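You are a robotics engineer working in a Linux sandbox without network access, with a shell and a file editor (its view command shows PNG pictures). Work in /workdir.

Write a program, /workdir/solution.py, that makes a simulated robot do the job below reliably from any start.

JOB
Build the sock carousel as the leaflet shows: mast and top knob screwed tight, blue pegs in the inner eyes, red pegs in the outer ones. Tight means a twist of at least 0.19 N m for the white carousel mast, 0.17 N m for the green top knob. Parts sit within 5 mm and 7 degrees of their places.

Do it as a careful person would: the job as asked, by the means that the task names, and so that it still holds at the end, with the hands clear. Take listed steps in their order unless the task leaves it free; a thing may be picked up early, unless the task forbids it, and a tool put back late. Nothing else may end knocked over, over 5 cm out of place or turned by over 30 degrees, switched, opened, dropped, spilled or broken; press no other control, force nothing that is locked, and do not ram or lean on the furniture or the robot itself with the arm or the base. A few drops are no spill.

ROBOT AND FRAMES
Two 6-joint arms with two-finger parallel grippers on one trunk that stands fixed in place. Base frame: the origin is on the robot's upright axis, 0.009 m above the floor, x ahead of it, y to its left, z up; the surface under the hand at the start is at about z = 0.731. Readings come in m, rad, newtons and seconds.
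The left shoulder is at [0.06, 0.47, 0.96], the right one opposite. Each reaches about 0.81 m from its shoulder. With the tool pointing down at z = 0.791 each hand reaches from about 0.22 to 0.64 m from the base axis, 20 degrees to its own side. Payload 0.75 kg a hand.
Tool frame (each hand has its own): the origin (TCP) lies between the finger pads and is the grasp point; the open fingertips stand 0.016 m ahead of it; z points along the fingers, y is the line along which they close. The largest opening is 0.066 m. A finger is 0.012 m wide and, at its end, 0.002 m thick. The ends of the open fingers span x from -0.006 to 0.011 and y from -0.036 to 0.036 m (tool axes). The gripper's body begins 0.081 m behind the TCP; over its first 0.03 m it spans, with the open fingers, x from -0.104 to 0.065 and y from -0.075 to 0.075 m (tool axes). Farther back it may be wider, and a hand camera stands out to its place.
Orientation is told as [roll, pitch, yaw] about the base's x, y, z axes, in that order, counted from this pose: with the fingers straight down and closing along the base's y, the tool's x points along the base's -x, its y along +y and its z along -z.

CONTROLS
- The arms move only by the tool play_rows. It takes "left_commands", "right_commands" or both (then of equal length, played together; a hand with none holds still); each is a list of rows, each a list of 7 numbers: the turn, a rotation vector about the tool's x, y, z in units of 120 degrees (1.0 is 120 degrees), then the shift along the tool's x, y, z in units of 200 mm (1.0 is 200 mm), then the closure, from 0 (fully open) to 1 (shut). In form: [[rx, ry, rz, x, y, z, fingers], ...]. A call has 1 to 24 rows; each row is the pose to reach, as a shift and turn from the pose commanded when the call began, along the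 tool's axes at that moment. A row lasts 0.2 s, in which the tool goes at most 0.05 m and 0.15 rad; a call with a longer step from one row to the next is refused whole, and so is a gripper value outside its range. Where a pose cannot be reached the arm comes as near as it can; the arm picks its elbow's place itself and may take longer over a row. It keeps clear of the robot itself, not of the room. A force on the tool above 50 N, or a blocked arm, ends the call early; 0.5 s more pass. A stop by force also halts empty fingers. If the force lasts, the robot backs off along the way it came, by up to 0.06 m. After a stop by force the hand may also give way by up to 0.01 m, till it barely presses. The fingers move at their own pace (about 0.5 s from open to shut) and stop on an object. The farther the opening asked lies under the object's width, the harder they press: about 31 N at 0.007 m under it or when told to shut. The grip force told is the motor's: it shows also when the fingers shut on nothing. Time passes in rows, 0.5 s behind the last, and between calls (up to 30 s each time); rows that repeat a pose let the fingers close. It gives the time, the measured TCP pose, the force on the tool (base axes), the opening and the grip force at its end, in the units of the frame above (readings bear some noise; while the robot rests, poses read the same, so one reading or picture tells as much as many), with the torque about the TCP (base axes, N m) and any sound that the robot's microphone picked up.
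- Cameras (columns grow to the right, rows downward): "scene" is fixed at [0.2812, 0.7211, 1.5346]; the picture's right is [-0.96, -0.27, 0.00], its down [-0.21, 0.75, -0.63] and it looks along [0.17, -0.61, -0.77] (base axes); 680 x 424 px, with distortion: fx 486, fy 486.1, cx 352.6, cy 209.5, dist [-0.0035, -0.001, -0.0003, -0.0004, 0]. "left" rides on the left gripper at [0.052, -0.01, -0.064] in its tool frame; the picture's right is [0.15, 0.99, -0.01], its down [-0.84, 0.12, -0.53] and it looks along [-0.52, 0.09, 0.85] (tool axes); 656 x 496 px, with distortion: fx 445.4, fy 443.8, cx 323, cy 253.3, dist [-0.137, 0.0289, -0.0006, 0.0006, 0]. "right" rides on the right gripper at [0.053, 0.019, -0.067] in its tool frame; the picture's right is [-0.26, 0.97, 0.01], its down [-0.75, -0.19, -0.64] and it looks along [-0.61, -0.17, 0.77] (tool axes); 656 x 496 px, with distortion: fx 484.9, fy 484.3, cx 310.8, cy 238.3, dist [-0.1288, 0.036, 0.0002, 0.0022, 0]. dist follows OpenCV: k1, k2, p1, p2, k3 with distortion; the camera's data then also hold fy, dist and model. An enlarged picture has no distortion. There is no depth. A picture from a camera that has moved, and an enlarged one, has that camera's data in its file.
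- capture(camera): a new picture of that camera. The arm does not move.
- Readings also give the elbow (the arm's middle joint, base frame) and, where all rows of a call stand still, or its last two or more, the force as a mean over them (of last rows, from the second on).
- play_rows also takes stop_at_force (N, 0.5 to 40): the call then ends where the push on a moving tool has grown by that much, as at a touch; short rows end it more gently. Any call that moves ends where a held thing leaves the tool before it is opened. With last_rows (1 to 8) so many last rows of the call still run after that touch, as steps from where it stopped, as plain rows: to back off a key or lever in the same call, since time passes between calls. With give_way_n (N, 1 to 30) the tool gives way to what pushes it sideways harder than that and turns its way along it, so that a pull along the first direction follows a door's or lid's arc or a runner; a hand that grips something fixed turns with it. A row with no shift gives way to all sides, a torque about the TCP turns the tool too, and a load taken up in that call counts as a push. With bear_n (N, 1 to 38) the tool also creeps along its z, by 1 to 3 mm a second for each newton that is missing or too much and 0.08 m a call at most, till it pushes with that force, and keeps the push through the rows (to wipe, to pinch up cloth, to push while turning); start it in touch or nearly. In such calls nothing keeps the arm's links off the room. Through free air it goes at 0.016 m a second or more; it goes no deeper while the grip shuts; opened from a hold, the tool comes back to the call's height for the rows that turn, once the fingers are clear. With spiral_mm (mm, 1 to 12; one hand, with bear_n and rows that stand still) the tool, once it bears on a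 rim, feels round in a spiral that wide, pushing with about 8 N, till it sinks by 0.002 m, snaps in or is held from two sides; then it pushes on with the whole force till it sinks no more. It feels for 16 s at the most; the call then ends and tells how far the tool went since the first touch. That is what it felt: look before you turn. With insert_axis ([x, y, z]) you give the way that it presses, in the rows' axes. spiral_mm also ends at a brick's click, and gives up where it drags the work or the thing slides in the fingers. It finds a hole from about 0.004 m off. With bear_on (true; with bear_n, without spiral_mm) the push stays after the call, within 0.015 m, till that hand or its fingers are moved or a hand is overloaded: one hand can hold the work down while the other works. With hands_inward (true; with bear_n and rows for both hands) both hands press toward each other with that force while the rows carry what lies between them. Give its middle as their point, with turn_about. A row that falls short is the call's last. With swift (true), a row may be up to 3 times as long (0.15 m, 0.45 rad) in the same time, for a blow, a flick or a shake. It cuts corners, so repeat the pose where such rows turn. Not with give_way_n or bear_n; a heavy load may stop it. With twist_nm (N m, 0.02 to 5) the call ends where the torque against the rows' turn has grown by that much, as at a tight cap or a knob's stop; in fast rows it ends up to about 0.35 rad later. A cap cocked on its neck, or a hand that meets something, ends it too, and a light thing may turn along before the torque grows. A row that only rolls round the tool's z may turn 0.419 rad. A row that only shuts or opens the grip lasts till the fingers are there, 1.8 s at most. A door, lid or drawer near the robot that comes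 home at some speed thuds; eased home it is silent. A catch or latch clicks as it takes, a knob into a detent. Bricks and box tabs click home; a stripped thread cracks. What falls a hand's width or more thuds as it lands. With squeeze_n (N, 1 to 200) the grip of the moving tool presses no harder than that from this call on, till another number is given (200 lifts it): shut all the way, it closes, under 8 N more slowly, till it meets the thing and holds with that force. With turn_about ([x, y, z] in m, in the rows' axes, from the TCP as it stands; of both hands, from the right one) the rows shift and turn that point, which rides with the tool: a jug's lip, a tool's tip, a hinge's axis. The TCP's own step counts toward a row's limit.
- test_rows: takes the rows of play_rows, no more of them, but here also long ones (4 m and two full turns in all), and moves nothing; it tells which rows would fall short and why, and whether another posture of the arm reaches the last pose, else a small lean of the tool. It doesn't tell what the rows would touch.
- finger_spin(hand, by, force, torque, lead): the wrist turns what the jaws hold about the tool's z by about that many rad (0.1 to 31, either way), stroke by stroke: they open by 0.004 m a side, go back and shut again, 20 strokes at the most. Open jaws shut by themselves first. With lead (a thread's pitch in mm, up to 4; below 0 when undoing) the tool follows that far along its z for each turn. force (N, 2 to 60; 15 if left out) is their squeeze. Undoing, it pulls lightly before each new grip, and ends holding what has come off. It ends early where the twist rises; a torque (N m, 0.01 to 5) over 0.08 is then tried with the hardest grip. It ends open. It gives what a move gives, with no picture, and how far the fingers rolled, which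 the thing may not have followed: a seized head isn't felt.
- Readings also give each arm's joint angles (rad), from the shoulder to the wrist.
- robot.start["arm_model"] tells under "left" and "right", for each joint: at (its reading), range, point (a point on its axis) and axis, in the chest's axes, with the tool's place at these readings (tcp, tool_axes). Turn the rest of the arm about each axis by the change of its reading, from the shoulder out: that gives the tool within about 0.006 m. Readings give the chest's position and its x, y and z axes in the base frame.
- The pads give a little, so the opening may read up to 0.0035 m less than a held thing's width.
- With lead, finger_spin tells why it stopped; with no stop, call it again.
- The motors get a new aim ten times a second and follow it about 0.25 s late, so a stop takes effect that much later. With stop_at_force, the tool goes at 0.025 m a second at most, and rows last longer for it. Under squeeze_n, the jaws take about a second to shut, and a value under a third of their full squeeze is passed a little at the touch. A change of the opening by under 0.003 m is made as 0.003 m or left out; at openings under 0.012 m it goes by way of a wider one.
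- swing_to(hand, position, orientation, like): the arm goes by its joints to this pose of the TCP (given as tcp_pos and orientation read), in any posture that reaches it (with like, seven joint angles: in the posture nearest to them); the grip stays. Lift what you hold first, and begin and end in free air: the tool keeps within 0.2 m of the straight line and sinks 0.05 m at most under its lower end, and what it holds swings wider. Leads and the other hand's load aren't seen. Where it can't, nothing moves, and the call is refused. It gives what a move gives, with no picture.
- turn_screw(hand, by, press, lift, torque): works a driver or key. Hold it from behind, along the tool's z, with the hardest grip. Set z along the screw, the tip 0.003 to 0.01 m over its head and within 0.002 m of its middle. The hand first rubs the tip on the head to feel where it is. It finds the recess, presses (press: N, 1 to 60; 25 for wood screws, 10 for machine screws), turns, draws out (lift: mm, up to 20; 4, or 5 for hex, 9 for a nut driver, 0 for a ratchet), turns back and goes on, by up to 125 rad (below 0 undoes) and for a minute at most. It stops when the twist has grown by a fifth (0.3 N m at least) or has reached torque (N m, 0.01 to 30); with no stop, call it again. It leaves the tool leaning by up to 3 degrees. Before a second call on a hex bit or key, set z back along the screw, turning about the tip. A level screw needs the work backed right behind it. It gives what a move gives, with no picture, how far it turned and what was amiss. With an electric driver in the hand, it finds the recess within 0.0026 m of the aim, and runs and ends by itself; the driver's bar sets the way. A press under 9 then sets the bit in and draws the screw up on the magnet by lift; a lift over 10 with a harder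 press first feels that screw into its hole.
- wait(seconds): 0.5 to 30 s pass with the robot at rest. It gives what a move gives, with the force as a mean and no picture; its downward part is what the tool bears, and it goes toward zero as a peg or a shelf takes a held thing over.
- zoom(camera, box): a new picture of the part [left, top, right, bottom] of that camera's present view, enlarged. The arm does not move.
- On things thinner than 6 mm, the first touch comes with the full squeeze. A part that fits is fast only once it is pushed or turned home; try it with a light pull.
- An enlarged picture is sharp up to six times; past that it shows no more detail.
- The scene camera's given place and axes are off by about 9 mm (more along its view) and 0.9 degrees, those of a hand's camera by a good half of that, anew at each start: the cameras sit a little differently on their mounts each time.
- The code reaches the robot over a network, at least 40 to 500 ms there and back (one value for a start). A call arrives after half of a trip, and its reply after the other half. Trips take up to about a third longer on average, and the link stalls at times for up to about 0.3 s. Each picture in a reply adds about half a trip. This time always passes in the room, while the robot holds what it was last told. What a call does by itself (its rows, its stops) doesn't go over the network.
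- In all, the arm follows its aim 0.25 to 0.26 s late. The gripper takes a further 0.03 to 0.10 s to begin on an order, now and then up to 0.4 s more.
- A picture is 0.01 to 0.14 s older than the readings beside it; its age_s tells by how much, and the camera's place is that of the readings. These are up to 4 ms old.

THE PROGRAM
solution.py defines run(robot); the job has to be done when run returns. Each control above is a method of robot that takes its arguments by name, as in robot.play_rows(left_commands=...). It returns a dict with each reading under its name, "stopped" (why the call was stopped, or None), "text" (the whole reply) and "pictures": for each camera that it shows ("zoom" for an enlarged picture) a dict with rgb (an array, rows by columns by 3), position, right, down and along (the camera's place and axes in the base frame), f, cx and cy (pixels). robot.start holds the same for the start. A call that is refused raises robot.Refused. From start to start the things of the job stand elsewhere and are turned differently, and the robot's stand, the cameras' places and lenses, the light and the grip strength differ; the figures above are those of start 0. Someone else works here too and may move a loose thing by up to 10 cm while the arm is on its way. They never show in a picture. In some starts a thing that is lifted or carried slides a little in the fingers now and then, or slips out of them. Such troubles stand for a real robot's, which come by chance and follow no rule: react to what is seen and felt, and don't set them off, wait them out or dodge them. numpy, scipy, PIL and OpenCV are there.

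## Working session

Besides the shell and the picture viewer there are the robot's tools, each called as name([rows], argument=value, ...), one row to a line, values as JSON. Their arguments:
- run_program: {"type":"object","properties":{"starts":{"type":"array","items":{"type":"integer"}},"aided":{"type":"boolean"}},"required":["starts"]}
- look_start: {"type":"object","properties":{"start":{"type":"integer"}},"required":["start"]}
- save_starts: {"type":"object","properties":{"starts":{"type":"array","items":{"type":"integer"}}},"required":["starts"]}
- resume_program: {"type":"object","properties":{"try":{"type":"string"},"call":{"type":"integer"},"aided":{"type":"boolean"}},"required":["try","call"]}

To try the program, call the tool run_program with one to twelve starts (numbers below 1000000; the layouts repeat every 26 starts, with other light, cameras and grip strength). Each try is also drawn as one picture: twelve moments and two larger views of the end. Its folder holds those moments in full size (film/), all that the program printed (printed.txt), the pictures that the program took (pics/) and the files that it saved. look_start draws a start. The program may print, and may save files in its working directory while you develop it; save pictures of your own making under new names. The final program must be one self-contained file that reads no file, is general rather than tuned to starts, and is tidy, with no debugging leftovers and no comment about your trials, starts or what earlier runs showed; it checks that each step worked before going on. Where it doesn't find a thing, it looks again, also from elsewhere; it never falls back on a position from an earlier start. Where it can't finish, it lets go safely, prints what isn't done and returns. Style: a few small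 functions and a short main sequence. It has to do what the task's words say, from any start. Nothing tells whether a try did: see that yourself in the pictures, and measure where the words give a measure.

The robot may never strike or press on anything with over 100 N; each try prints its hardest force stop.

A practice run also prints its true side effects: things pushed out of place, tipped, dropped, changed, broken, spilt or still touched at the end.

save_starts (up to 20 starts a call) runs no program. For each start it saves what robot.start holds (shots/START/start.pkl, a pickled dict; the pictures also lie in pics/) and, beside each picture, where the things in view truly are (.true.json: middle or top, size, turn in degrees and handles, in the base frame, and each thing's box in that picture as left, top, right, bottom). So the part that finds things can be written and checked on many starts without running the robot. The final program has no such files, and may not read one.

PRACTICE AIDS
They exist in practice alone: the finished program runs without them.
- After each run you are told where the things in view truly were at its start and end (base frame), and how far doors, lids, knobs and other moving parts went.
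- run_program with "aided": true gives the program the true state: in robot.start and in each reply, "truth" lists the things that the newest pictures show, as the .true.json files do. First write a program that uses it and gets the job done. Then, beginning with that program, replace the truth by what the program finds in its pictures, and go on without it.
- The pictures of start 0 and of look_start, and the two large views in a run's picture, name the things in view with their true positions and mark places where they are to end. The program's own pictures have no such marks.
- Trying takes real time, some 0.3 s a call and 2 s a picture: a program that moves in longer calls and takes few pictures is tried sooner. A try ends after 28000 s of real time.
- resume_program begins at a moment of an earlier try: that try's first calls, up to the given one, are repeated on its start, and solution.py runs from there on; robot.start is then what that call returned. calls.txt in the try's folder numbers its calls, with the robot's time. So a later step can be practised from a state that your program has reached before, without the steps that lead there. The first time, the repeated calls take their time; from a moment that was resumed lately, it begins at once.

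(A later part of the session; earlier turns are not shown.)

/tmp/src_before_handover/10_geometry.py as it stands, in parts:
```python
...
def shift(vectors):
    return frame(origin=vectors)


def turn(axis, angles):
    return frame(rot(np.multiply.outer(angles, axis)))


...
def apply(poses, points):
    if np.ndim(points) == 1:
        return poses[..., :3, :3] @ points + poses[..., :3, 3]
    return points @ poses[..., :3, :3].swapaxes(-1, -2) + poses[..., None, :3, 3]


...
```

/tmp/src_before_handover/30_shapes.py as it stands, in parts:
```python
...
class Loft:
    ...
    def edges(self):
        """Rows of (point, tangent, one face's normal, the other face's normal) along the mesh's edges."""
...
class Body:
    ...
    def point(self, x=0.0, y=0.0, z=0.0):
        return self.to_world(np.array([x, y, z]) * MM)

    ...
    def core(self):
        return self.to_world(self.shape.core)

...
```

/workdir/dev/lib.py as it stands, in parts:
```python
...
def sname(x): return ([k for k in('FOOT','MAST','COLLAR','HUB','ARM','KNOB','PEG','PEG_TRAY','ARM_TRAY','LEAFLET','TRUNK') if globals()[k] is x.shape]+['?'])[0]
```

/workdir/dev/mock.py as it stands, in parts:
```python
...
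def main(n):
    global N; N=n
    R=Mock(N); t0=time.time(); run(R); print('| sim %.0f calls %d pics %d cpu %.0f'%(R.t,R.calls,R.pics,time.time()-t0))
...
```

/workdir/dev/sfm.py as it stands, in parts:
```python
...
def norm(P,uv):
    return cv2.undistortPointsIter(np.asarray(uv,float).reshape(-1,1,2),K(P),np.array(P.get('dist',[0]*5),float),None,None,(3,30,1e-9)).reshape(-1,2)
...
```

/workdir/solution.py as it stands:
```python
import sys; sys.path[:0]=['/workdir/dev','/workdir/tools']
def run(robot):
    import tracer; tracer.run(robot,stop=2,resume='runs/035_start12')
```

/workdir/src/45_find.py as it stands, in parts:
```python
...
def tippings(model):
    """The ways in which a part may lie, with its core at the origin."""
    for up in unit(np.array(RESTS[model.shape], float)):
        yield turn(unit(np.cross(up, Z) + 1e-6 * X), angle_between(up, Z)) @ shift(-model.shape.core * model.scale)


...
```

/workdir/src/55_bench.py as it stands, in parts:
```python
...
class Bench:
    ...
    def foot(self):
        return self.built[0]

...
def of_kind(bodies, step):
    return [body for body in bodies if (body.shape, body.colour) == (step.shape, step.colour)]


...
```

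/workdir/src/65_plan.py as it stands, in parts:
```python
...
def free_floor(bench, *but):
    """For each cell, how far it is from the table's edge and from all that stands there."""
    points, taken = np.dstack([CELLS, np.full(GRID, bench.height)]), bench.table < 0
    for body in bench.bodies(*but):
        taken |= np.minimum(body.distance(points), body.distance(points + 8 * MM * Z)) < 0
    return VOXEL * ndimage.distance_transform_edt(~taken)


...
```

```bash
cd /workdir && cat dev/tracer.py dev/mock.py tools/dev.sh dev/lib.py
```

```text
"development wrapper: logs to log.txt, overlays to fits/, checkpoints to ck/ ; resume via RESUME file lookup by time"
import os,sys,time,pickle,glob,traceback
SRC=os.environ.get('SRC')
import lib; from lib import *
F=open('log.txt','w'); os.makedirs('fits',exist_ok=True); os.makedirs('ck',exist_ok=True)
class S: n=0; t=0; truth=[]; bench=None; depth=0; t0=time.time()
def log(*a): print('%4d %6.1f'%(S.n,S.t),' '*S.depth+' '.join(map(str,a)),file=F,flush=True)
class Proxy:
    def __init__(s,r): s._r=r; s.start=r.start; s.Refused=r.Refused
    def __getattr__(s,k):
        def f(**kw):
            S.n+=1
            try: r=getattr(s._r,k)(**kw)
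            except s.Refused as e: log('REFUSED',k,str(e)[:300]); raise
            S.t=r.get('t',S.t)
            if k=='capture': S.truth=[t for t in r.get('truth',[]) if 'centre' in t]
            else:
                ex=' '.join(l for l in r['text'].split('\n') if not l.startswith(('left','right','chest','t:','stops so far')))
                if r['stopped'] or 'heard' in ex or ex.strip(): log('NOTE',k,ex[:200] or r['stopped'])
            return r
        return f
def mm(v): return '('+' '.join('%.1f'%x for x in np.ravel(v)*1000)+')'
def dg(v): return '<'+' '.join('%.1f'%x for x in np.ravel(v)/DEG)+'>'
def wrapf(name,pre=None,post=None):
    f=getattr(lib,name)
    def g(*a,**k):
        x=pre(*a,**k) if pre else ''
        if x is not None: log(name,x)
        S.depth+=1
        try: r=f(*a,**k)
        except Failed as e:
            if not hasattr(e,'seen'): e.seen=1; log('FAILED in',name,e)
            raise
        finally: S.depth-=1
        if post: log(name,'->',post(r,*a,**k))
        return r
    setattr(lib,name,g)
def terr(b):
    o=[true_body(t,b.scale) for t in S.truth if t['name'] in KINDS and KINDS[t['name']][:2]==(b.shape,b.colour)]
    if not o: return 'no truth' if S.truth else ''
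    z=[v[2] for v in KINDS.values() if v[0] is b.shape][0]; x=(b.shape.low+b.shape.high)[0]/2/MM
    return 'err'+mm(min((b.point(x,0,z)-t.point(x,0,z) for t in o),key=norm))
_fit=lib.fit
def fit2(bodies,pics,others=(),*a,_f=None,**k):
    p0=bodies[0].pose.copy(); c0=bodies[0].core; m=(_f or _fit)(bodies,pics,others,*a,**k); b=bodies[0]
    if len(pics)<=3 and sname(b)!='?' and S.t>120:
        log('fit',sname(b)+('x%d'%len(bodies) if len(bodies)>1 else '')+('/%dp'%len(pics) if len(pics)>1 else ''),'%.2f'%getattr(m,'share',m),mm(b.core-c0),dg(rotvec(b.pose@inv(p0))),terr(b))
        for i,p in enumerate(pics):
            if not hasattr(p,'marks'): p.marks={}; p.fn='fits/%04d_%d.jpg'%(S.n,i)
            p.marks[b.shape,len(bodies)>1]=np.vstack([p.project(x.to_world(x.shape.edges[outline(x,p,[*bodies,*others,*p.covers])[0][::2],0])) for x in bodies])
            im=p.rgb[...,::-1].copy()
            for (_,many),us in p.marks.items():
                for u in us: cv2.circle(im,tuple(np.round(u*16).astype(int).tolist()),12,(255,255,0) if many else (255,0,255),-1,cv2.LINE_AA,4)
            cv2.imwrite(p.fn,im)
    return m
lib.fit=fit2
_best=lib.best_fit
def best2(*a):
    lib.fit=_fit
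    try: return fit2(*a,_f=_best)
    finally: lib.fit=fit2
lib.best_fit=best2
def mv(m):
    if m.cost==np.inf: return 'none'
    return '%s cost %.1f at %s tilt %.0f q%s'%(m.hand.side,m.cost,mm(m.pose[:3,3]),angle_between(m.pose[:3,2],-Z)/DEG,inverse(m.hand.side,m.pose))
def hs(h): return 'F%s T%s gap %.1f'%(h.read('force'),h.read('ft_torque'),h.gap*1000)
def stock(b): return 'foot %s scale %.3f '%(mm(b.foot.point()),b.foot.scale)+' '.join('%s%s/%.0f/%.2f'%(sname(x),mm(x.core),angle_between(x.axis,Z)/DEG,x.share) for x in b.loose)
wrapf('approach',lambda b,m:sname(m.body)+' '+mv(m),lambda r,b,m:hs(m.hand))
wrapf('shut_on',lambda *a:None,lambda r,h,w,*a:'w %.1f '%(w*1000)+hs(h))
wrapf('line_up',lambda b,m,st,n:mv(m)+' nudge'+mm(n),lambda r,b,m,st,n:'off'+mm((m.hand.tool@m.hand.hold-r@m.hand.hold)[:3,3]))
wrapf('lower',lambda *a:None,lambda r,h,g:'left %.1f off%s %s '%(r*1000,mm((h.tool@h.hold-g@h.hold)[:3,3]),dg(rotvec(h.tool@inv(g))))+hs(h))
wrapf('has_entered',lambda *a:None,lambda r,*a:str(r))
wrapf('run_down',lambda *a:None,lambda r,h:'%s roll %.2f '%(r,h.joints[5])+hs(h))
wrapf('pull_tight',lambda *a:None,lambda r,h:'%s roll %.2f '%(r,h.joints[5])+hs(h))
wrapf('best_stand',lambda *a:None,lambda r,b:'%s -> %s gain %.2f'%(mm(b.foot.point()),mm(r[0]),r[1]))
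wrapf('inspect',lambda b,p:sname(p)+mm(p.core),lambda r,b,p:mm(p.core)+str(p.axis)+terr(p))
for n in('get_bearings','take_stock'): wrapf(n,None,lambda r,b:stock(b))
for n in('put_down','free_hands','spin_carousel','screw_home','press_home','put_on','hand_over'):
    if hasattr(lib,n): wrapf(n)
def push2(h,pose,way,most,_f=lib.push_along):
    o=[]; p=h.press
    def g(f,*a): r=p(f,*a); o.append('%d/%.0f:%.1f'%(f,h.read('force')[2],1000*(pose-h.tool)[:3,3]@way)); g.d=(h.tool-pose)[:3,3] if f else g.d; return r
    h.press=g
    try: _f(h,pose,way,most)
    finally: del h.press
    log('push',*o,mm(g.d))
lib.push_along=push2
wrapf('look_back',lambda *a:None,lambda r,b,h,p,s:'rel%s tilt %.1f'%(mm(apply(inv(r),p.core)-p.shape.core*p.scale),angle_between(r[:3,2],p.axis)/DEG))
_settle=Hand.settle
def settle2(h,pose,tolerance=MM,point=0*Z):
    e=[]; f=h.follow; err=lambda:apply(h.tool,point)-apply(pose,point); e.append(err())
    def g(*a,**k): r=f(*a,**k); e.append(err()); SET.append((h.side,a[0][-1],h.trim.copy(),h.joints,inverse(h.side,h.aim)+h.offsets)); return r
    SET.append((h.side,None,None,h.joints,inverse(h.side,h.aim)+h.offsets))
    h.follow=g
    try: ok=_settle(h,pose,tolerance,point)
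    finally: del h.follow
    if len(e)>4: log('settle %.1f'%(tolerance*1000),' '.join('%.1f'%(norm(x)*1000) for x in e),mm(e[-1]))
    return ok
SET=[]; Hand.settle=settle2
Bench.__getstate__=lambda s:{k:v for k,v in s.__dict__.items() if k!='errors'}
def ck(b,*a,**k):
    pickle.dump(b,open('ck/%.1f.pkl'%S.t,'wb')); return 'CKPT '+(a[-1].name if a and isinstance(a[-1],Step) else '')+' real %.0f'%(time.time()-S.t0)
wrapf('advance',ck)
_survey=lib.survey
def survey2(b):
    P=_survey(b)
    if b.built: pickle.dump((b,P),open('survey%04d.pkl'%S.n,'wb'))
    return P
lib.survey=survey2
def keep(name):
    f=getattr(lib,name)
    def g(*a):
        poses=[(x,x.pose) for x in a[0].bodies()]
        try: return f(*a)
        except Failed:
            pickle.dump((name,a,poses,S.truth),open('fail%04d.pkl'%S.n,'wb')); raise
    setattr(lib,name,g)
for n in('locate','locate_carousel'): keep(n)
class Stop(Exception): pass
def run(robot,resume=None,upto=None,stop=99):
    _f=lib.free_hands; S.fails=0
    def fh(*a,**k):
        S.fails+=1
        if S.fails>=stop: raise Stop
        return _f(*a,**k)
    lib.free_hands=fh
    R=Proxy(robot); S.t=robot.start['t']
    if upto:
        _d=lib.is_done; lib.is_done=lambda b,st:_d(b,st) or [s.name for s in STEPS].index(st.name)>=upto
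    try:
        if S.t>0:
            b=pickle.load(open(min(glob.glob('/workdir/%s/ck/*'%resume),key=lambda f:abs(float(f.split('/')[-1][:-4])-S.t)),'rb')); b.errors=(Failed,robot.Refused)
            rep=dict(robot.start) if 'left_orientation' in robot.start else b.hands[0].reply
            for h in b.hands: h.robot=R; h.reply=rep
            Bench.__init__=lambda s,r:s.__dict__.update(b.__dict__)
            b.__dict__.setdefault('not_home',{})
            lib.get_bearings=lambda b:None; lib.raise_hands=lambda b:None
        lib.run(R)
    except Stop: pass
    except Exception: log(traceback.format_exc()); print(traceback.format_exc()[-600:])
    pickle.dump(SET,open('settle.pkl','wb'))
    log('END real %.0f'%(time.time()-S.t0))
"kinematic mock: python dev/mock.py STARTS"
import sys; sys.path[:0]=['/workdir/dev']
import warnings; warnings.simplefilter("ignore")
import lib; from lib import *
class Mock:
    class Refused(Exception): pass
    def __init__(s,n):
        s.start=pickle.load(open(f'/workdir/shots/{n}/start.pkl','rb')); s.r={k:v for k,v in s.start.items() if k!='pictures'}; s.r['stopped']=None; s.t=0; s.calls=0; s.pics=0
    def play_rows(s,**k):
        side='left' if 'left_commands' in k else 'right'; rows=k[side+'_commands']; row=np.array(rows[-1]); s.r=dict(s.r)
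        T=frame(Rotation.from_euler('xyz',s.r[side+'_orientation']).as_matrix()@DOWN,s.r[side+'_tcp_pos'])@frame(rot(row[:3]*120*DEG),row[3:6]*.2)
        s.r[side+'_tcp_pos']=T[:3,3]; s.r[side+'_orientation']=Rotation.from_matrix(T[:3,:3]@DOWN).as_euler('xyz')
        if row[6]<1: s.r[side+'_finger_gap']=OPEN*(1-row[6])
        s.t+=.2*len(rows)+.8; s.calls+=1; return s.r
    def swing_to(s,**k): s.t+=1; s.calls+=1; return s.r
    def capture(s,camera): s.pics+=1; return dict(pictures=s.start['pictures'])
Hand.command=lambda s,q,step:forward(s.side,q-s.offsets)
def shut(h,w,squeeze=0): h.grip(0); h.robot.r[h.side+'_finger_gap']=w
lib.shut_on=shut; lib.locate=lambda *a:None; lib.locate_carousel=lambda b,p,pic:p.at(p.pose); lib.look_back=lambda b,h,p,s:s.base.place(s.pose); lib.pull_tight=lambda h:True; lib.push_along=lambda h,p,w,m:h.slide(p); lib.take_stock=lambda b:None
_rd=lib.run_down
def rd(h):
    _rd(h); rd.n+=1; return rd.n%7!=0
rd.n=0; lib.run_down=rd
def insp(b,p): print('[look %d]'%len(list(look_around(b,b.nearest_hand(p.core),p.core,5))),end=' '); p.share=1
lib.inspect=insp
def radii(b): return '(%.0f %.0f)'%tuple(1000*norm((b.foot.point()-SHOULDER[s])[:2]) for s in SHOULDER)
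def bearings(b):
    known,trays,T=pickle.load(open(f'/workdir/cache/k{N}','rb')); survey(b); b.fixtures+=known[:3]; b.built=[known[3]]; b.loose=known[4:]; b.table=T; b.height=known[3].point()[2]; print(N,radii(b),end=' '); MESS(b)
def MESS(b): pass
lib.get_bearings=bearings
_tk,_sp=lib.take,lib.spin_carousel
def tk(b,m):
    if m.body and m.body.shape is MAST: print(radii(b),end=' ')
    if m.cost<np.inf: g=inv(m.pose)@m.body.pose; print('%s:%s%.0f/%.1f'%(sname(m.body)[0].lower() if m.body.shape is not PEG else m.body.colour[0],m.hand.side[0].upper(),np.arctan2(-g[0,2],-g[2,2])/DEG,m.cost),end=' ',flush=True)
    _tk(b,m)
def sp(b,a): print('SPIN%.0f'%(a/DEG),end=' '); _sp(b,a)
lib.take,lib.spin_carousel=tk,sp
def main(n):
    global N; N=n
    R=Mock(N); t0=time.time(); run(R); print('| sim %.0f calls %d pics %d cpu %.0f'%(R.t,R.calls,R.pics,time.time()-t0))
if __name__=='__main__':
    for n in sys.argv[1:]: main(n)
# tools/dev.sh "args of tracer.run"
cat > /workdir/solution.py <<EOF
import sys; sys.path[:0]=['/workdir/dev','/workdir/tools']
def run(robot):
    import tracer; tracer.run(robot,$1)
EOF
import glob,pickle,os,sys,time
for f in sorted(glob.glob('/workdir/src/*.py')): exec(compile(open(f).read(),f,'exec'))
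np.set_printoptions(precision=2,suppress=True,linewidth=200)
Hand.__getstate__=lambda s:{k:({a:b for a,b in v.items() if a!='pictures'} if k=='reply' else v) for k,v in s.__dict__.items() if k!='robot'}
def draw(p,bodies,k=1):
    im=cv2.resize(p.rgb[...,::-1],None,fx=k,fy=k,interpolation=cv2.INTER_CUBIC)
    for b in list(bodies):
        ch,bo=outline(b,p,list(bodies)+p.covers)
        for u,f in zip(p.project(b.to_world(b.shape.edges[ch,0])),bo): cv2.circle(im,tuple(np.round(((u+.5)*k-.5)*16).astype(int).tolist()),14,(255,0,255) if f else (255,255,0),-1,cv2.LINE_AA,4)
    return im
def start_key(robot): return '%08x'%(int(robot.start['pictures']['left']['f']*1000+robot.start['pictures']['right']['cx']*7919e1)%2**32)
def dev_hands(robot):
    "calibrated, parked hands + truth list (cached per start)"
    H=[Hand(robot,s) for s in('left','right')]; fn='/workdir/cache/%s.pkl'%start_key(robot)
    for h in H: h.travel(h.goal-.25*np.eye(6)[1]); h.travel(PARKED*MIRROR[h.side]); h.anchor()
    if not os.path.exists(fn):
        pics=[]; tr=list(robot.start.get('truth',[]))
        for h in H:
            for q in SURVEY:
                h.travel(q*MIRROR[h.side]); r=robot.capture(camera=h.side); pics.append(Picture(h,r['pictures'][h.side]))
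                for t in r.get('truth',[]):
                    if 'centre' in t and not any(o['name']==t['name'] and norm(np.subtract(o['centre'],t['centre']))<.02 for o in tr if 'centre' in o): tr.append(t)
            h.travel(PARKED*MIRROR[h.side])
        spots=calibrate(H,pics); pickle.dump((H,pics,spots,tr),open(fn,'wb'))
    H0,pics,spots,tr=pickle.load(open(fn,'rb'))
    for h,g in zip(H,H0): h.offsets,h.mount=g.offsets,g.mount; h.travel(PARKED*MIRROR[h.side]); h.anchor()
    for p in pics: p.hand=H[p.hand.side=='right']; p.place()
    return H,pics,spots,[t for t in tr if 'centre' in t]
KINDS={'weighted carousel foot':(FOOT,'green',23),'green square hub':(HUB,'green',14),'black thrust collar':(COLLAR,'black',4.5),'green top knob':(KNOB,'green',11.4),'red swivel peg':(PEG,'red',35.7),'blue swivel peg':(PEG,'blue',35.7),'white carousel mast':(MAST,'white',96.5),'white carousel arm':(ARM,'white',14)}
def true_scale(tr): return [t for t in tr if 'foot' in t['name']][0]['size'][0]/.15
def true_body(t,scale):
    S,c,z=KINDS[t['name']]; b=Body(S,c,frame(rot(t['yaw']*DEG*Z)),scale); b.pose=shift(t['centre']-b.point((S.low+S.high)[0]/2/MM,0,z))@b.pose; return b
def checkpoint(robot,name,state):
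    r=robot.wait(seconds=.5); pickle.dump(state,open('/workdir/ckpt/%s.pkl'%ck_key(r),'wb')); print('CKPT',name,'t',r['t'])
def ck_key(r): return '%.1f_%d'%(r['t'],round(1000*np.sum(np.abs(r['left_joint angles'])+np.abs(r['right_joint angles']))))
def restore(robot):
    fs=glob.glob('/workdir/ckpt/%.1f_*.pkl'%robot.start['t']); k=int(ck_key(robot.start).split('_')[1])
    return pickle.load(open(min(fs,key=lambda f:abs(int(f[:-4].split('_')[-1])-k)),'rb'))
def _shape_reduce(s):
    n=[k for k in('FOOT','MAST','COLLAR','HUB','ARM','KNOB','PEG','PEG_TRAY','ARM_TRAY','LEAFLET','TRUNK') if globals()[k] is s]
    return (_shape,(n[0],)) if n else (Shape,s.lofts)
def _shape(n): return globals()[n]
Shape.__reduce__=_shape_reduce
def say(h,tag=''):
    t=h.reply['text']; extra=[l for l in t.split('\n') if not l.startswith(('left','right','chest','t:'))]
    print(tag,'t',h.reply['t'],'p',h.tool[:3,3]*1000,'F',h.read('force'),'T',h.read('ft_torque'),'gap %.1f'%(h.gap*1000),h.read('grip_force'),h.reply['stopped'],' '.join(extra)[:400])
def tell(robot,h,*names):
    for t in robot.capture(camera=h.side)['truth']:
        if any(n in t['name'] for n in names): print('   truth',t['name'][-6:],t['centre'],t['yaw'],t['tilt'])
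def snap(name,ps,bodies=()):
    sys.path.insert(0,'/workdir/tools'); from mont import mont
    mont(name+'.png',[draw(p,bodies) for p in ps],min(len(ps),3),420)

def load(s):
    H,P,spots,tr=pickle.load(open(f'/workdir/cache/s{s}','rb'))
    for p in P: p.place()
    return H,P,spots,[t for t in tr if 'centre' in t]

def closest(P,c): return sorted((p for p in P if p.shows(c)),key=lambda p:norm(p.camera[:3,3]-c))[:8]
def why(b,h,poses,gap,ign=()):
    "what limits a series of poses"
    q=inverse(h.side,poses); c,r=hand_balls(h,q,gap,False); o='jr %s'%joint_room(q)
    for x in b.bodies(h.load,*ign):
        d=x.distance(c.reshape(-1,3)).reshape(c.shape[:-1])-r
        if d.min()<.002: o+=' %s:%.1f@%s'%(sname(x),d.min()*1000,tuple(map(int,np.unravel_index(d.argmin(),d.shape))))
    return o+' floor %.1f'%((c[...,2]-r-b.height).min()*1000)
def sname(x): return ([k for k in('FOOT','MAST','COLLAR','HUB','ARM','KNOB','PEG','PEG_TRAY','ARM_TRAY','LEAFLET','TRUNK') if globals()[k] is x.shape]+['?'])[0]
```

```bash
cd /workdir && cat > dev/mess.py <<'EOF'
"mock with parts scattered in random rest poses: python dev/mess.py START SEED"
import sys; sys.path[:0]=['/workdir/dev']
import mock; from mock import *
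rng=np.random.default_rng(int(sys.argv[2]))
def mess(b):
    for step in STEPS:
        part=of_kind(b.loose,step)[0]; room=free_floor(b,part)
        ts=list(tippings(part)); k=rng.integers(len(ts)); pose=turn(Z,rng.uniform(0,7))@ts[k]
        low=apply(pose,part.shape.edges[:,0]*part.scale)[:,2].min()
        c=rng.choice(np.argwhere((room>.05)&(norm(CELLS-b.foot.point()[:2],axis=2)<.3)))
        part.pose=shift(np.r_[CORNER+VOXEL*c,b.height-low])@pose
        print('{%s %s (%.0f %.0f)}'%(sname(part),np.array(RESTS[part.shape][k]),*part.core[:2]*1000),end=' ')
    print()
mock.MESS=mess
_ho=lib.hand_over
def ho(b,g,s): t=time.time(); print('HANDOVER',end=' '); _ho(b,g,s); print('(%.0fs)'%(time.time()-t),end=' ')
lib.hand_over=ho
_pd=lib.put_down
def pd(b,h): print('PUTDOWN',end=' '); _pd(b,h)
lib.put_down=pd
mock.main(sys.argv[1])
EOF
export OMP_NUM_THREADS=1; (timeout 500 python dev/mess.py 12 1 > /tmp/m1.txt 2>&1 &); timeout 500 python dev/mess.py 0 2 > /tmp/m2.txt 2>&1; sleep 20; cat /tmp/m1.txt /tmp/m2.txt
```

```text
12 (727 605) {MAST [1.   0.   0.03] (387 -30)} {COLLAR [0. 0. 1.] (333 -135)} {HUB [-0. -0. -1.] (399 -96)} {ARM [0.2 0.  1. ] (651 -351)} {KNOB [ 0.8   0.   -0.59] (483 63)} {PEG [1.  0.  0.6] (591 33)} {PEG [1.  0.  0.6] (348 51)} 
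[look 5] (744 572) m:R75/1.6 Setback: a pose is out of reach
Setback: a pose is out of reach
Setback: a pose is out of reach
Setback: a pose is out of reach
Setback: a pose is out of reach
Setback: a pose is out of reach
Giving up: a pose is out of reach. Not done: white mast, black collar, green hub, white arms, green knob, blue pegs, red pegs.
| sim 617 calls 277 pics 67 cpu 7
0 (559 693) {MAST [ 1.   0.  -0.2] (303 66)} {COLLAR [1. 0. 0.] (504 228)} {HUB [-0. -0. -1.] (342 219)} {ARM [-0.25  0.   -1.  ] (279 99)} {KNOB [ 0.8   0.   -0.59] (300 138)} {PEG [-0. -0. -1.] (573 189)} {PEG [ 1.    0.   -0.25] (429 228)} 
[look 5] (511 656) m:L90/1.8 [look 5] c:L60/1.5 [look 5] h:L140/14.5 HANDOVER h:R25/1.1 (2s) [look 5] a:L10/0.6 a:L10/0.7 a:L10/0.9 a:L180/16.5 HANDOVER a:R-0/13.1 (4s) HANDOVER a:L28/5.9 (2s) [look 5] k:L90/2.4 [look 5] b:R10/0.1 b:R25/0.5 b:R37/0.9 b:L140/16.0 HANDOVER b:R45/1.2 (2s) [look 5] r:R10/0.1 r:R25/0.6 r:R31/0.7 r:L75/1.6 | sim 2072 calls 918 pics 292 cpu 65
```

```bash
cd /workdir; sh tools/dev.sh "stop=3"; OMP_NUM_THREADS=1 python dev/mock.py 4
```

```text
4 (545 679) [look 5] (495 584) m:R45/1.5 c:L10/0.5 h:L10/0.2 a:L10/0.5 a:L10/0.7 a:L10/0.7 a:L10/1.3 k:R18/0.5 b:R10/0.2 b:R10/0.4 b:L25/0.6 b:R37/0.9 r:R10/0.2 r:L31/0.7 r:R10/1.3 r:R37/1.5 | sim 1471 calls 699 pics 196 cpu 27
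```

run_program(starts=[0,2,3,4], aided=true)

```text
start 0: the program ran to its end; ended at 2551 s after 1349 calls; force stops 0; side effects: none; picture: runs/037_start0/film.png
truly, at the start (base frame, m): weighted carousel foot middle [0.466, 0.095, 0.754], turned -11.0 degrees; black thrust collar middle [0.512, 0.357, 0.74], turned 172.0 degrees; green square hub middle [0.508, 0.42, 0.749], turned 170.0 degrees; white carousel arm middle [0.302, 0.372, 0.752], turned 88.0 degrees; blue swivel peg middle [0.325, -0.081, 0.774], turned -94.0 degrees; red swivel peg middle [0.413, -0.087, 0.774], turned 24.0 degrees; white carousel arm middle [0.358, 0.401, 0.749], turned 97.0 degrees; blue swivel peg middle [0.396, -0.25, 0.77], turned -146.0 degrees; red swivel peg middle [0.41, -0.134, 0.774], turned -94.0 degrees; white carousel arm middle [0.4, 0.39, 0.752], turned -92.0 degrees; blue swivel peg middle [0.381, -0.188, 0.77], turned -131.0 degrees; red swivel peg middle [0.322, -0.128, 0.774], turned 64.0 degrees; white carousel arm middle [0.448, 0.403, 0.752], turned -79.0 degrees; blue swivel peg middle [0.315, -0.222, 0.774], turned -94.0 degrees; red swivel peg middle [0.318, -0.175, 0.774], turned 162.0 degrees; white carousel mast middle [0.484, -0.247, 0.83], turned 114.0 degrees
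truly, at the end (base frame, m): weighted carousel foot middle [0.312, 0.05, 0.754], turned -11.0 degrees; green square hub middle [0.312, 0.05, 0.92], turned 117.0 degrees; white carousel arm middle [0.38, 0.085, 0.925], turned 27.0 degrees; blue swivel peg middle [0.378, 0.083, 0.918], turned -120.0 degrees; red swivel peg middle [0.201, -0.006, 0.916], turned 1.0 degrees; white carousel arm middle [0.245, 0.016, 0.925], turned -153.0 degrees; blue swivel peg middle [0.279, 0.116, 0.918], turned 27.0 degrees; red swivel peg middle [0.369, -0.061, 0.916], turned -81.0 degrees; white carousel arm middle [0.278, 0.118, 0.925], turned 117.0 degrees; blue swivel peg middle [0.247, 0.017, 0.918], turned -106.0 degrees; red swivel peg middle [0.424, 0.107, 0.916], turned 66.0 degrees; white carousel arm middle [0.347, -0.018, 0.925], turned -63.0 degrees; blue swivel peg middle [0.345, -0.015, 0.918], turned -90.0 degrees; red swivel peg middle [0.256, 0.162, 0.916], turned -62.0 degrees; white carousel mast middle [0.312, 0.05, 0.86], turned 151.0 degrees; green top knob middle [0.312, 0.05, 0.956], turned -37.0 degrees
Setback: the part slipped out of the fingers

start 2: the program ran to its end; ended at 2226 s after 1298 calls; force stops 2, the hardest at 50 N; side effects: none; picture: runs/037_start2/film.png
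truly, at the start (base frame, m): weighted carousel foot middle [0.595, 0.065, 0.771], turned -168.0 degrees; black thrust collar middle [0.584, 0.343, 0.756], turned 154.0 degrees; green square hub middle [0.568, 0.428, 0.766], turned 57.0 degrees; white carousel arm middle [0.373, 0.354, 0.766], turned 104.0 degrees; blue swivel peg middle [0.4, -0.128, 0.791], turned -88.0 degrees; red swivel peg middle [0.491, -0.125, 0.791], turned -88.0 degrees; white carousel arm middle [0.422, 0.345, 0.769], turned 98.0 degrees; blue swivel peg middle [0.402, -0.176, 0.791], turned -88.0 degrees; red swivel peg middle [0.492, -0.173, 0.791], turned -88.0 degrees; white carousel arm middle [0.463, 0.375, 0.769], turned -72.0 degrees; blue swivel peg middle [0.403, -0.224, 0.791], turned -88.0 degrees; red swivel peg middle [0.493, -0.221, 0.791], turned -88.0 degrees; white carousel arm middle [0.511, 0.391, 0.769], turned -72.0 degrees; blue swivel peg middle [0.404, -0.272, 0.791], turned -88.0 degrees; red swivel peg middle [0.494, -0.27, 0.791], turned -88.0 degrees; white carousel mast middle [0.575, -0.275, 0.849], turned -14.0 degrees
truly, at the end (base frame, m): weighted carousel foot middle [0.39, 0.077, 0.771], turned -177.0 degrees; black thrust collar middle [0.39, 0.077, 0.922], turned 11.0 degrees; green square hub middle [0.39, 0.077, 0.94], turned -94.0 degrees; white carousel arm middle [0.396, 0.154, 0.946], turned 86.0 degrees; blue swivel peg middle [0.395, 0.151, 0.939], turned -169.0 degrees; red swivel peg middle [0.49, -0.125, 0.791], turned -88.0 degrees; white carousel arm middle [0.467, 0.071, 0.946], turned -4.0 degrees; blue swivel peg middle [0.385, 0.002, 0.939], turned 149.0 degrees; red swivel peg middle [0.381, -0.05, 0.938], turned -60.0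 degrees; white carousel arm middle [0.384, -0.001, 0.946], turned -94.0 degrees; blue swivel peg middle [0.314, 0.083, 0.939], turned 26.0 degrees; red swivel peg middle [0.493, -0.222, 0.791], turned -88.0 degrees; white carousel arm middle [0.312, 0.083, 0.946], turned 176.0 degrees; blue swivel peg middle [0.466, 0.071, 0.939], turned 40.0 degrees; red swivel peg middle [0.494, -0.27, 0.791], turned -88.0 degrees; white carousel mast middle [0.39, 0.077, 0.879], turned -164.0 degrees
Setback: the carousel is not where it was
Setback: the part would not go in
Setback: a part is not where it was

start 3: the program ran to its end; ended at 2193 s after 1153 calls; force stops 0; side effects: none; picture: runs/037_start3/film.png
truly, at the start (base frame, m): weighted carousel foot middle [0.467, -0.017, 0.755], turned -155.0 degrees; black thrust collar middle [0.548, 0.278, 0.74], turned 6.0 degrees; green square hub middle [0.507, 0.38, 0.75], turned 39.0 degrees; white carousel arm middle [0.311, 0.289, 0.753], turned 87.0 degrees; blue swivel peg middle [0.504, -0.172, 0.776], turned 97.0 degrees; red swivel peg middle [0.437, -0.29, 0.776], turned 67.0 degrees; white carousel arm middle [0.361, 0.241, 0.746], turned -83.0 degrees; blue swivel peg middle [0.425, -0.242, 0.776], turned -77.0 degrees; red swivel peg middle [0.516, -0.221, 0.776], turned 151.0 degrees; white carousel arm middle [0.401, 0.314, 0.753], turned -81.0 degrees; blue swivel peg middle [0.414, -0.194, 0.776], turned 153.0 degrees; red swivel peg middle [0.527, -0.269, 0.776], turned 102.0 degrees; white carousel arm middle [0.45, 0.329, 0.75], turned 112.0 degrees; blue swivel peg middle [0.448, -0.338, 0.776], turned -59.0 degrees; red swivel peg middle [0.539, -0.317, 0.776], turned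 -77.0 degrees; white carousel mast middle [0.496, -0.394, 0.748], turned -70.0 degrees
truly, at the end (base frame, m): weighted carousel foot middle [0.375, 0.068, 0.755], turned -153.0 degrees; green square hub middle [0.375, 0.068, 0.929], turned -96.0 degrees; white carousel arm middle [0.383, 0.148, 0.935], turned 84.0 degrees; blue swivel peg middle [0.383, 0.145, 0.928], turned -9.0 degrees; white carousel arm middle [0.295, 0.077, 0.935], turned 174.0 degrees; blue swivel peg middle [0.367, -0.009, 0.928], turned 11.0 degrees; white carousel arm middle [0.455, 0.06, 0.935], turned -6.0 degrees; blue swivel peg middle [0.298, 0.076, 0.928], turned -102.0 degrees; red swivel peg middle [0.527, -0.269, 0.776], turned 102.0 degrees; white carousel arm middle [0.367, -0.012, 0.935], turned -96.0 degrees; blue swivel peg middle [0.453, 0.06, 0.928], turned 85.0 degrees; red swivel peg middle [0.538, -0.317, 0.776], turned -77.0 degrees; white carousel mast middle [0.375, 0.068, 0.866], turned 114.0 degrees; green top knob middle [0.375, 0.068, 0.968], turned -136.0 degrees; carousel arm tray middle [0.422, 0.315, 0.746], turned -81.0 degrees
Setback: the carousel is not where it was
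Setback: the carousel is not where it was
Setback: the carousel is not where it was

start 4: the program ran to its end; ended at 1327 s after 734 calls; force stops 0; side effects: sc arm4 is still touched; picture: runs/037_start4/film.png
truly, at the start (base frame, m): weighted carousel foot middle [0.444, 0.089, 0.761], turned 27.0 degrees; black thrust collar middle [0.559, 0.273, 0.748], turned -22.0 degrees; green square hub middle [0.556, 0.348, 0.757], turned 45.0 degrees; white carousel arm middle [0.344, 0.378, 0.76], turned -101.0 degrees; blue swivel peg middle [0.314, -0.106, 0.781], turned -90.0 degrees; red swivel peg middle [0.399, -0.106, 0.781], turned 121.0 degrees; white carousel arm middle [0.383, 0.364, 0.758], turned 75.0 degrees; blue swivel peg middle [0.398, -0.242, 0.781], turned -167.0 degrees; red swivel peg middle [0.314, -0.197, 0.781], turned 144.0 degrees; white carousel arm middle [0.443, 0.359, 0.758], turned 85.0 degrees; blue swivel peg middle [0.399, -0.152, 0.781], turned -27.0 degrees; red swivel peg middle [0.399, -0.197, 0.781], turned 100.0 degrees; white carousel arm middle [0.484, 0.34, 0.76], turned 72.0 degrees; blue swivel peg middle [0.314, -0.242, 0.781], turned -90.0 degrees; red swivel peg middle [0.314, -0.151, 0.781], turned -67.0 degrees; white carousel mast middle [0.543, -0.357, 0.755], turned -20.0 degrees
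truly, at the end (base frame, m): weighted carousel foot middle [0.32, 0.055, 0.761], turned 36.0 degrees; green square hub middle [0.32, 0.055, 0.922], turned 21.0 degrees; white carousel arm middle [0.344, 0.378, 0.76], turned -101.0 degrees; blue swivel peg middle [0.314, -0.106, 0.781], turned -90.0 degrees; red swivel peg middle [0.399, -0.106, 0.781], turned 121.0 degrees; white carousel arm middle [0.388, 0.082, 0.924], turned 21.0 degrees; blue swivel peg middle [0.398, -0.242, 0.781], turned -167.0 degrees; red swivel peg middle [0.314, -0.197, 0.781], turned 144.0 degrees; white carousel arm middle [0.347, -0.013, 0.924], turned -69.0 degrees; blue swivel peg middle [0.399, -0.152, 0.781], turned -27.0 degrees; red swivel peg middle [0.399, -0.197, 0.781], turned 100.0 degrees; white carousel arm middle [0.239, -0.001, 0.964], turned -147.0 degrees; blue swivel peg middle [0.314, -0.242, 0.781], turned -90.0 degrees; red swivel peg middle [0.314, -0.151, 0.781], turned -67.0 degrees; white carousel mast middle [0.32, 0.055, 0.863], turned 53.0 degrees; green top knob middle [0.479, -0.12, 0.754], turned 53.0 degrees
Setback: the part did not stay in its seat
Setback: a part is not where it was
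Setback: a part is not where it was
```

```bash
cd /workdir; for s in 0 2 3 4; do echo == $s; grep -E "CKPT|FAILED|NOTE|END|take_stock|REFUSED" runs/037_start$s/log.txt | cut -c1-170; done
```

```text
== 0
  79  140.9 advance CKPT white mast real 262
 168  315.5 advance CKPT white mast real 429
 232  449.8    NOTE play_rows stopped in row 5 (left hand): the torque grew by the amount asked; the commanded pose is now the measured one
 260  485.8 advance CKPT black collar real 584
 289  533.0 advance CKPT green hub real 632
 320  584.2 advance CKPT white arms real 692
 329  603.8  NOTE play_rows stopped in row 8 (left hand): the held thing left the tool; the commanded pose is now the measured one
 329  603.8  FAILED in advance the part slipped out of the fingers
 332  607.9 take_stock 
 408  737.9 take_stock -> foot (313.0 47.4 732.0) scale 0.978 ARM(404.1 398.5 759.0)/1/0.96 ARM(364.8 382.8 757.5)/5/0.94 ARM(463.2 424.1 750.3)/12/0.93 ARM(306.6 352.5 7
 408  737.9 advance CKPT white arms real 857
 436  813.8 advance CKPT white arms real 926
 462  857.9 advance CKPT white arms real 981
 489  906.6 advance CKPT white arms real 1043
 516  965.0 advance CKPT green knob real 1126
 575 1088.5 advance CKPT green knob real 1291
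 670 1325.0    NOTE play_rows stopped in row 8 (left hand): the torque grew by the amount asked; the commanded pose is now the measured one
 688 1347.2 advance CKPT blue pegs real 1632
 733 1427.4 advance CKPT blue pegs real 1721
 786 1501.6 advance CKPT blue pegs real 1843
 820 1574.0 advance CKPT blue pegs real 1928
 850 1622.9 advance CKPT blue pegs real 1993
 898 1711.6 advance CKPT blue pegs real 2095
 929 1756.2 advance CKPT blue pegs real 2163
 983 1865.9 advance CKPT blue pegs real 2293
1011 1909.2 advance CKPT red pegs real 2357
1051 1988.7 advance CKPT red pegs real 2458
1085 2044.5 advance CKPT red pegs real 2550
1146 2190.8 advance CKPT red pegs real 2718
1181 2243.1 advance CKPT red pegs real 2803
1227 2333.0 advance CKPT red pegs real 2886
1261 2390.3 advance CKPT red pegs real 2976
1314 2483.7 advance CKPT red pegs real 3076
1349 2551.0 END real 3194
== 2
  79  126.6 advance CKPT white mast real 261
  98  186.5  NOTE play_rows stopped in row 3 (left hand): the held thing left the tool; the commanded pose is now the measured one
 113  203.3  FAILED in advance the carousel is not where it was
 113  203.3 take_stock 
 188  325.0 take_stock -> foot (541.2 70.5 750.0) scale 0.999 MAST(574.8 -276.2 817.8)/0/0.91 COLLAR(587.7 339.9 756.9)/1/0.86 HUB(572.5 424.6 765.7)/1/0.75 ARM(379.5 339
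 188  325.0 advance CKPT white mast real 460
 292  526.0 advance CKPT white mast real 647
 356  652.4    NOTE play_rows stopped in row 14 (left hand): the torque grew by the amount asked; the commanded pose is now the measured one
 380  678.6 advance CKPT black collar real 790
 410  720.1 advance CKPT green hub real 837
 438  759.1 advance CKPT white arms real 886
 514  845.0   FAILED in put_on the part would not go in
 514  845.0 take_stock 
 591  979.4 take_stock -> foot (394.4 75.6 751.0) scale 0.999 ARM(427.8 328.6 777.8)/1/0.84 ARM(379.5 339.0 776.4)/5/0.82 ARM(461.0 386.4 778.6)/0/0.74 KNOB(595.7 -149.7 
 591  979.4 advance CKPT white arms real 1242
 610 1037.6 advance CKPT white arms real 1297
 637 1074.3 advance CKPT white arms real 1336
 663 1116.7 advance CKPT white arms real 1381
 696 1173.8 advance CKPT green knob real 1450
 751 1280.2 advance CKPT green knob real 1588
 840 1473.1    NOTE play_rows stopped in row 18 (left hand): the torque grew by the amount asked; the commanded pose is now the measured one
 858 1494.9 advance CKPT blue pegs real 1874
 905 1576.6 advance CKPT blue pegs real 1961
 932 1619.0 advance CKPT blue pegs real 2022
 976 1708.0 advance CKPT blue pegs real 2123
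1027 1770.1   NOTE play_rows stopped in row 2 (left hand): the force on the tool passed its limit at 50 N (the readings are from after the stop); the commanded pose is no
1054 1799.8   NOTE play_rows stopped in row 2 (left hand): the force on the tool passed its limit at 50 N (the readings are from after the stop); the commanded pose is no
1060 1805.8 advance CKPT blue pegs real 2283
1107 1887.3 advance CKPT blue pegs real 2373
1136 1931.1 advance CKPT blue pegs real 2444
1199 2068.7 advance CKPT blue pegs real 2617
1227 2103.2 advance CKPT red pegs real 2674
1266 2171.2 advance CKPT red pegs real 2759
1294 2212.5 advance CKPT red pegs real 2818
1298 2226.1   FAILED in approach a part is not where it was
1298 2226.1 END real 2827
== 3
  79  133.1 advance CKPT white mast real 262
  93  186.0  NOTE play_rows stopped in row 3 (right hand): the arm was blocked; the commanded pose is now the measured one
 191  358.3 advance CKPT white mast real 469
 245  466.0    NOTE play_rows stopped in row 12 (left hand): the torque grew by the amount asked; the commanded pose is now the measured one
 272  500.6 advance CKPT black collar real 603
 301  544.1 advance CKPT green hub real 648
 366  676.6 advance CKPT white arms real 819
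 394  722.6 advance CKPT white arms real 875
 419  765.0 advance CKPT white arms real 932
 443  812.6 advance CKPT white arms real 998
 476  870.1 advance CKPT green knob real 1077
 553 1042.5 advance CKPT green knob real 1345
 633 1224.0    NOTE play_rows stopped in row 16 (left hand): the torque grew by the amount asked; the commanded pose is now the measured one
 668 1268.5 advance CKPT blue pegs real 1703
 714 1362.0 advance CKPT blue pegs real 1825
 745 1412.7 advance CKPT blue pegs real 1900
 792 1518.2 advance CKPT blue pegs real 2013
 819 1553.0 advance CKPT blue pegs real 2075
 868 1635.8 advance CKPT blue pegs real 2173
 898 1676.0 advance CKPT blue pegs real 2234
 961 1814.6 advance CKPT blue pegs real 2402
 995 1863.8    FAILED in approach the carousel is not where it was
 995 1863.8 take_stock 
1072 2001.0 take_stock -> foot (372.9 68.2 733.7) scale 1.033 PEG(536.2 -318.7 793.5)/1/0.77 PEG(525.3 -270.4 793.1)/1/0.77 PEG(514.6 -221.7 793.0)/1/0.71 PEG(434.6 -291.
1072 2001.0 advance CKPT blue pegs real 2599
1078 2036.5    FAILED in approach the carousel is not where it was
1078 2036.5 take_stock 
1147 2160.0 take_stock -> foot (372.8 68.3 733.8) scale 1.033 PEG(433.9 -291.6 794.3)/1/0.79 PEG(536.2 -318.6 793.7)/1/0.79 PEG(524.6 -270.7 794.5)/1/0.76 PEG(513.9 -222.
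1147 2160.0 advance CKPT blue pegs real 2726
1153 2192.6    FAILED in approach the carousel is not where it was
1153 2192.6 END real 2746
== 4
  79  143.4 advance CKPT white mast real 257
 182  372.8 advance CKPT white mast real 475
 236  497.9    NOTE play_rows stopped in row 13 (left hand): the torque grew by the amount asked; the commanded pose is now the measured one
 258  526.5 advance CKPT black collar real 611
 287  572.7 advance CKPT green hub real 658
 322  631.8 advance CKPT white arms real 723
 387  718.7   FAILED in put_on the part did not stay in its seat
 387  718.7 take_stock 
 463  857.0 take_stock -> foot (323.3 54.0 741.3) scale 0.942 ARM(385.0 350.3 767.8)/6/0.94 ARM(350.6 389.9 768.1)/1/0.93 ARM(483.8 324.7 768.5)/1/0.92 KNOB(480.9 -121.9 
 463  857.0 advance CKPT white arms real 1028
 490  930.1 advance CKPT white arms real 1099
 649 1125.5    FAILED in line_up a part is not where it was
 649 1125.5 take_stock 
 727 1279.3 take_stock -> foot (323.2 53.6 741.1) scale 0.942 ARM(350.6 389.9 768.0)/1/0.84 ARM(380.4 74.0 932.3)/5/0.74 KNOB(480.7 -121.9 751.8)/1/0.95 PEG(317.1 -107.6 
 727 1279.3 advance CKPT white arms real 1629
 727 1279.3 advance CKPT white arms real 1629
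 734 1326.8    FAILED in line_up a part is not where it was
 734 1326.8 END real 1671
```

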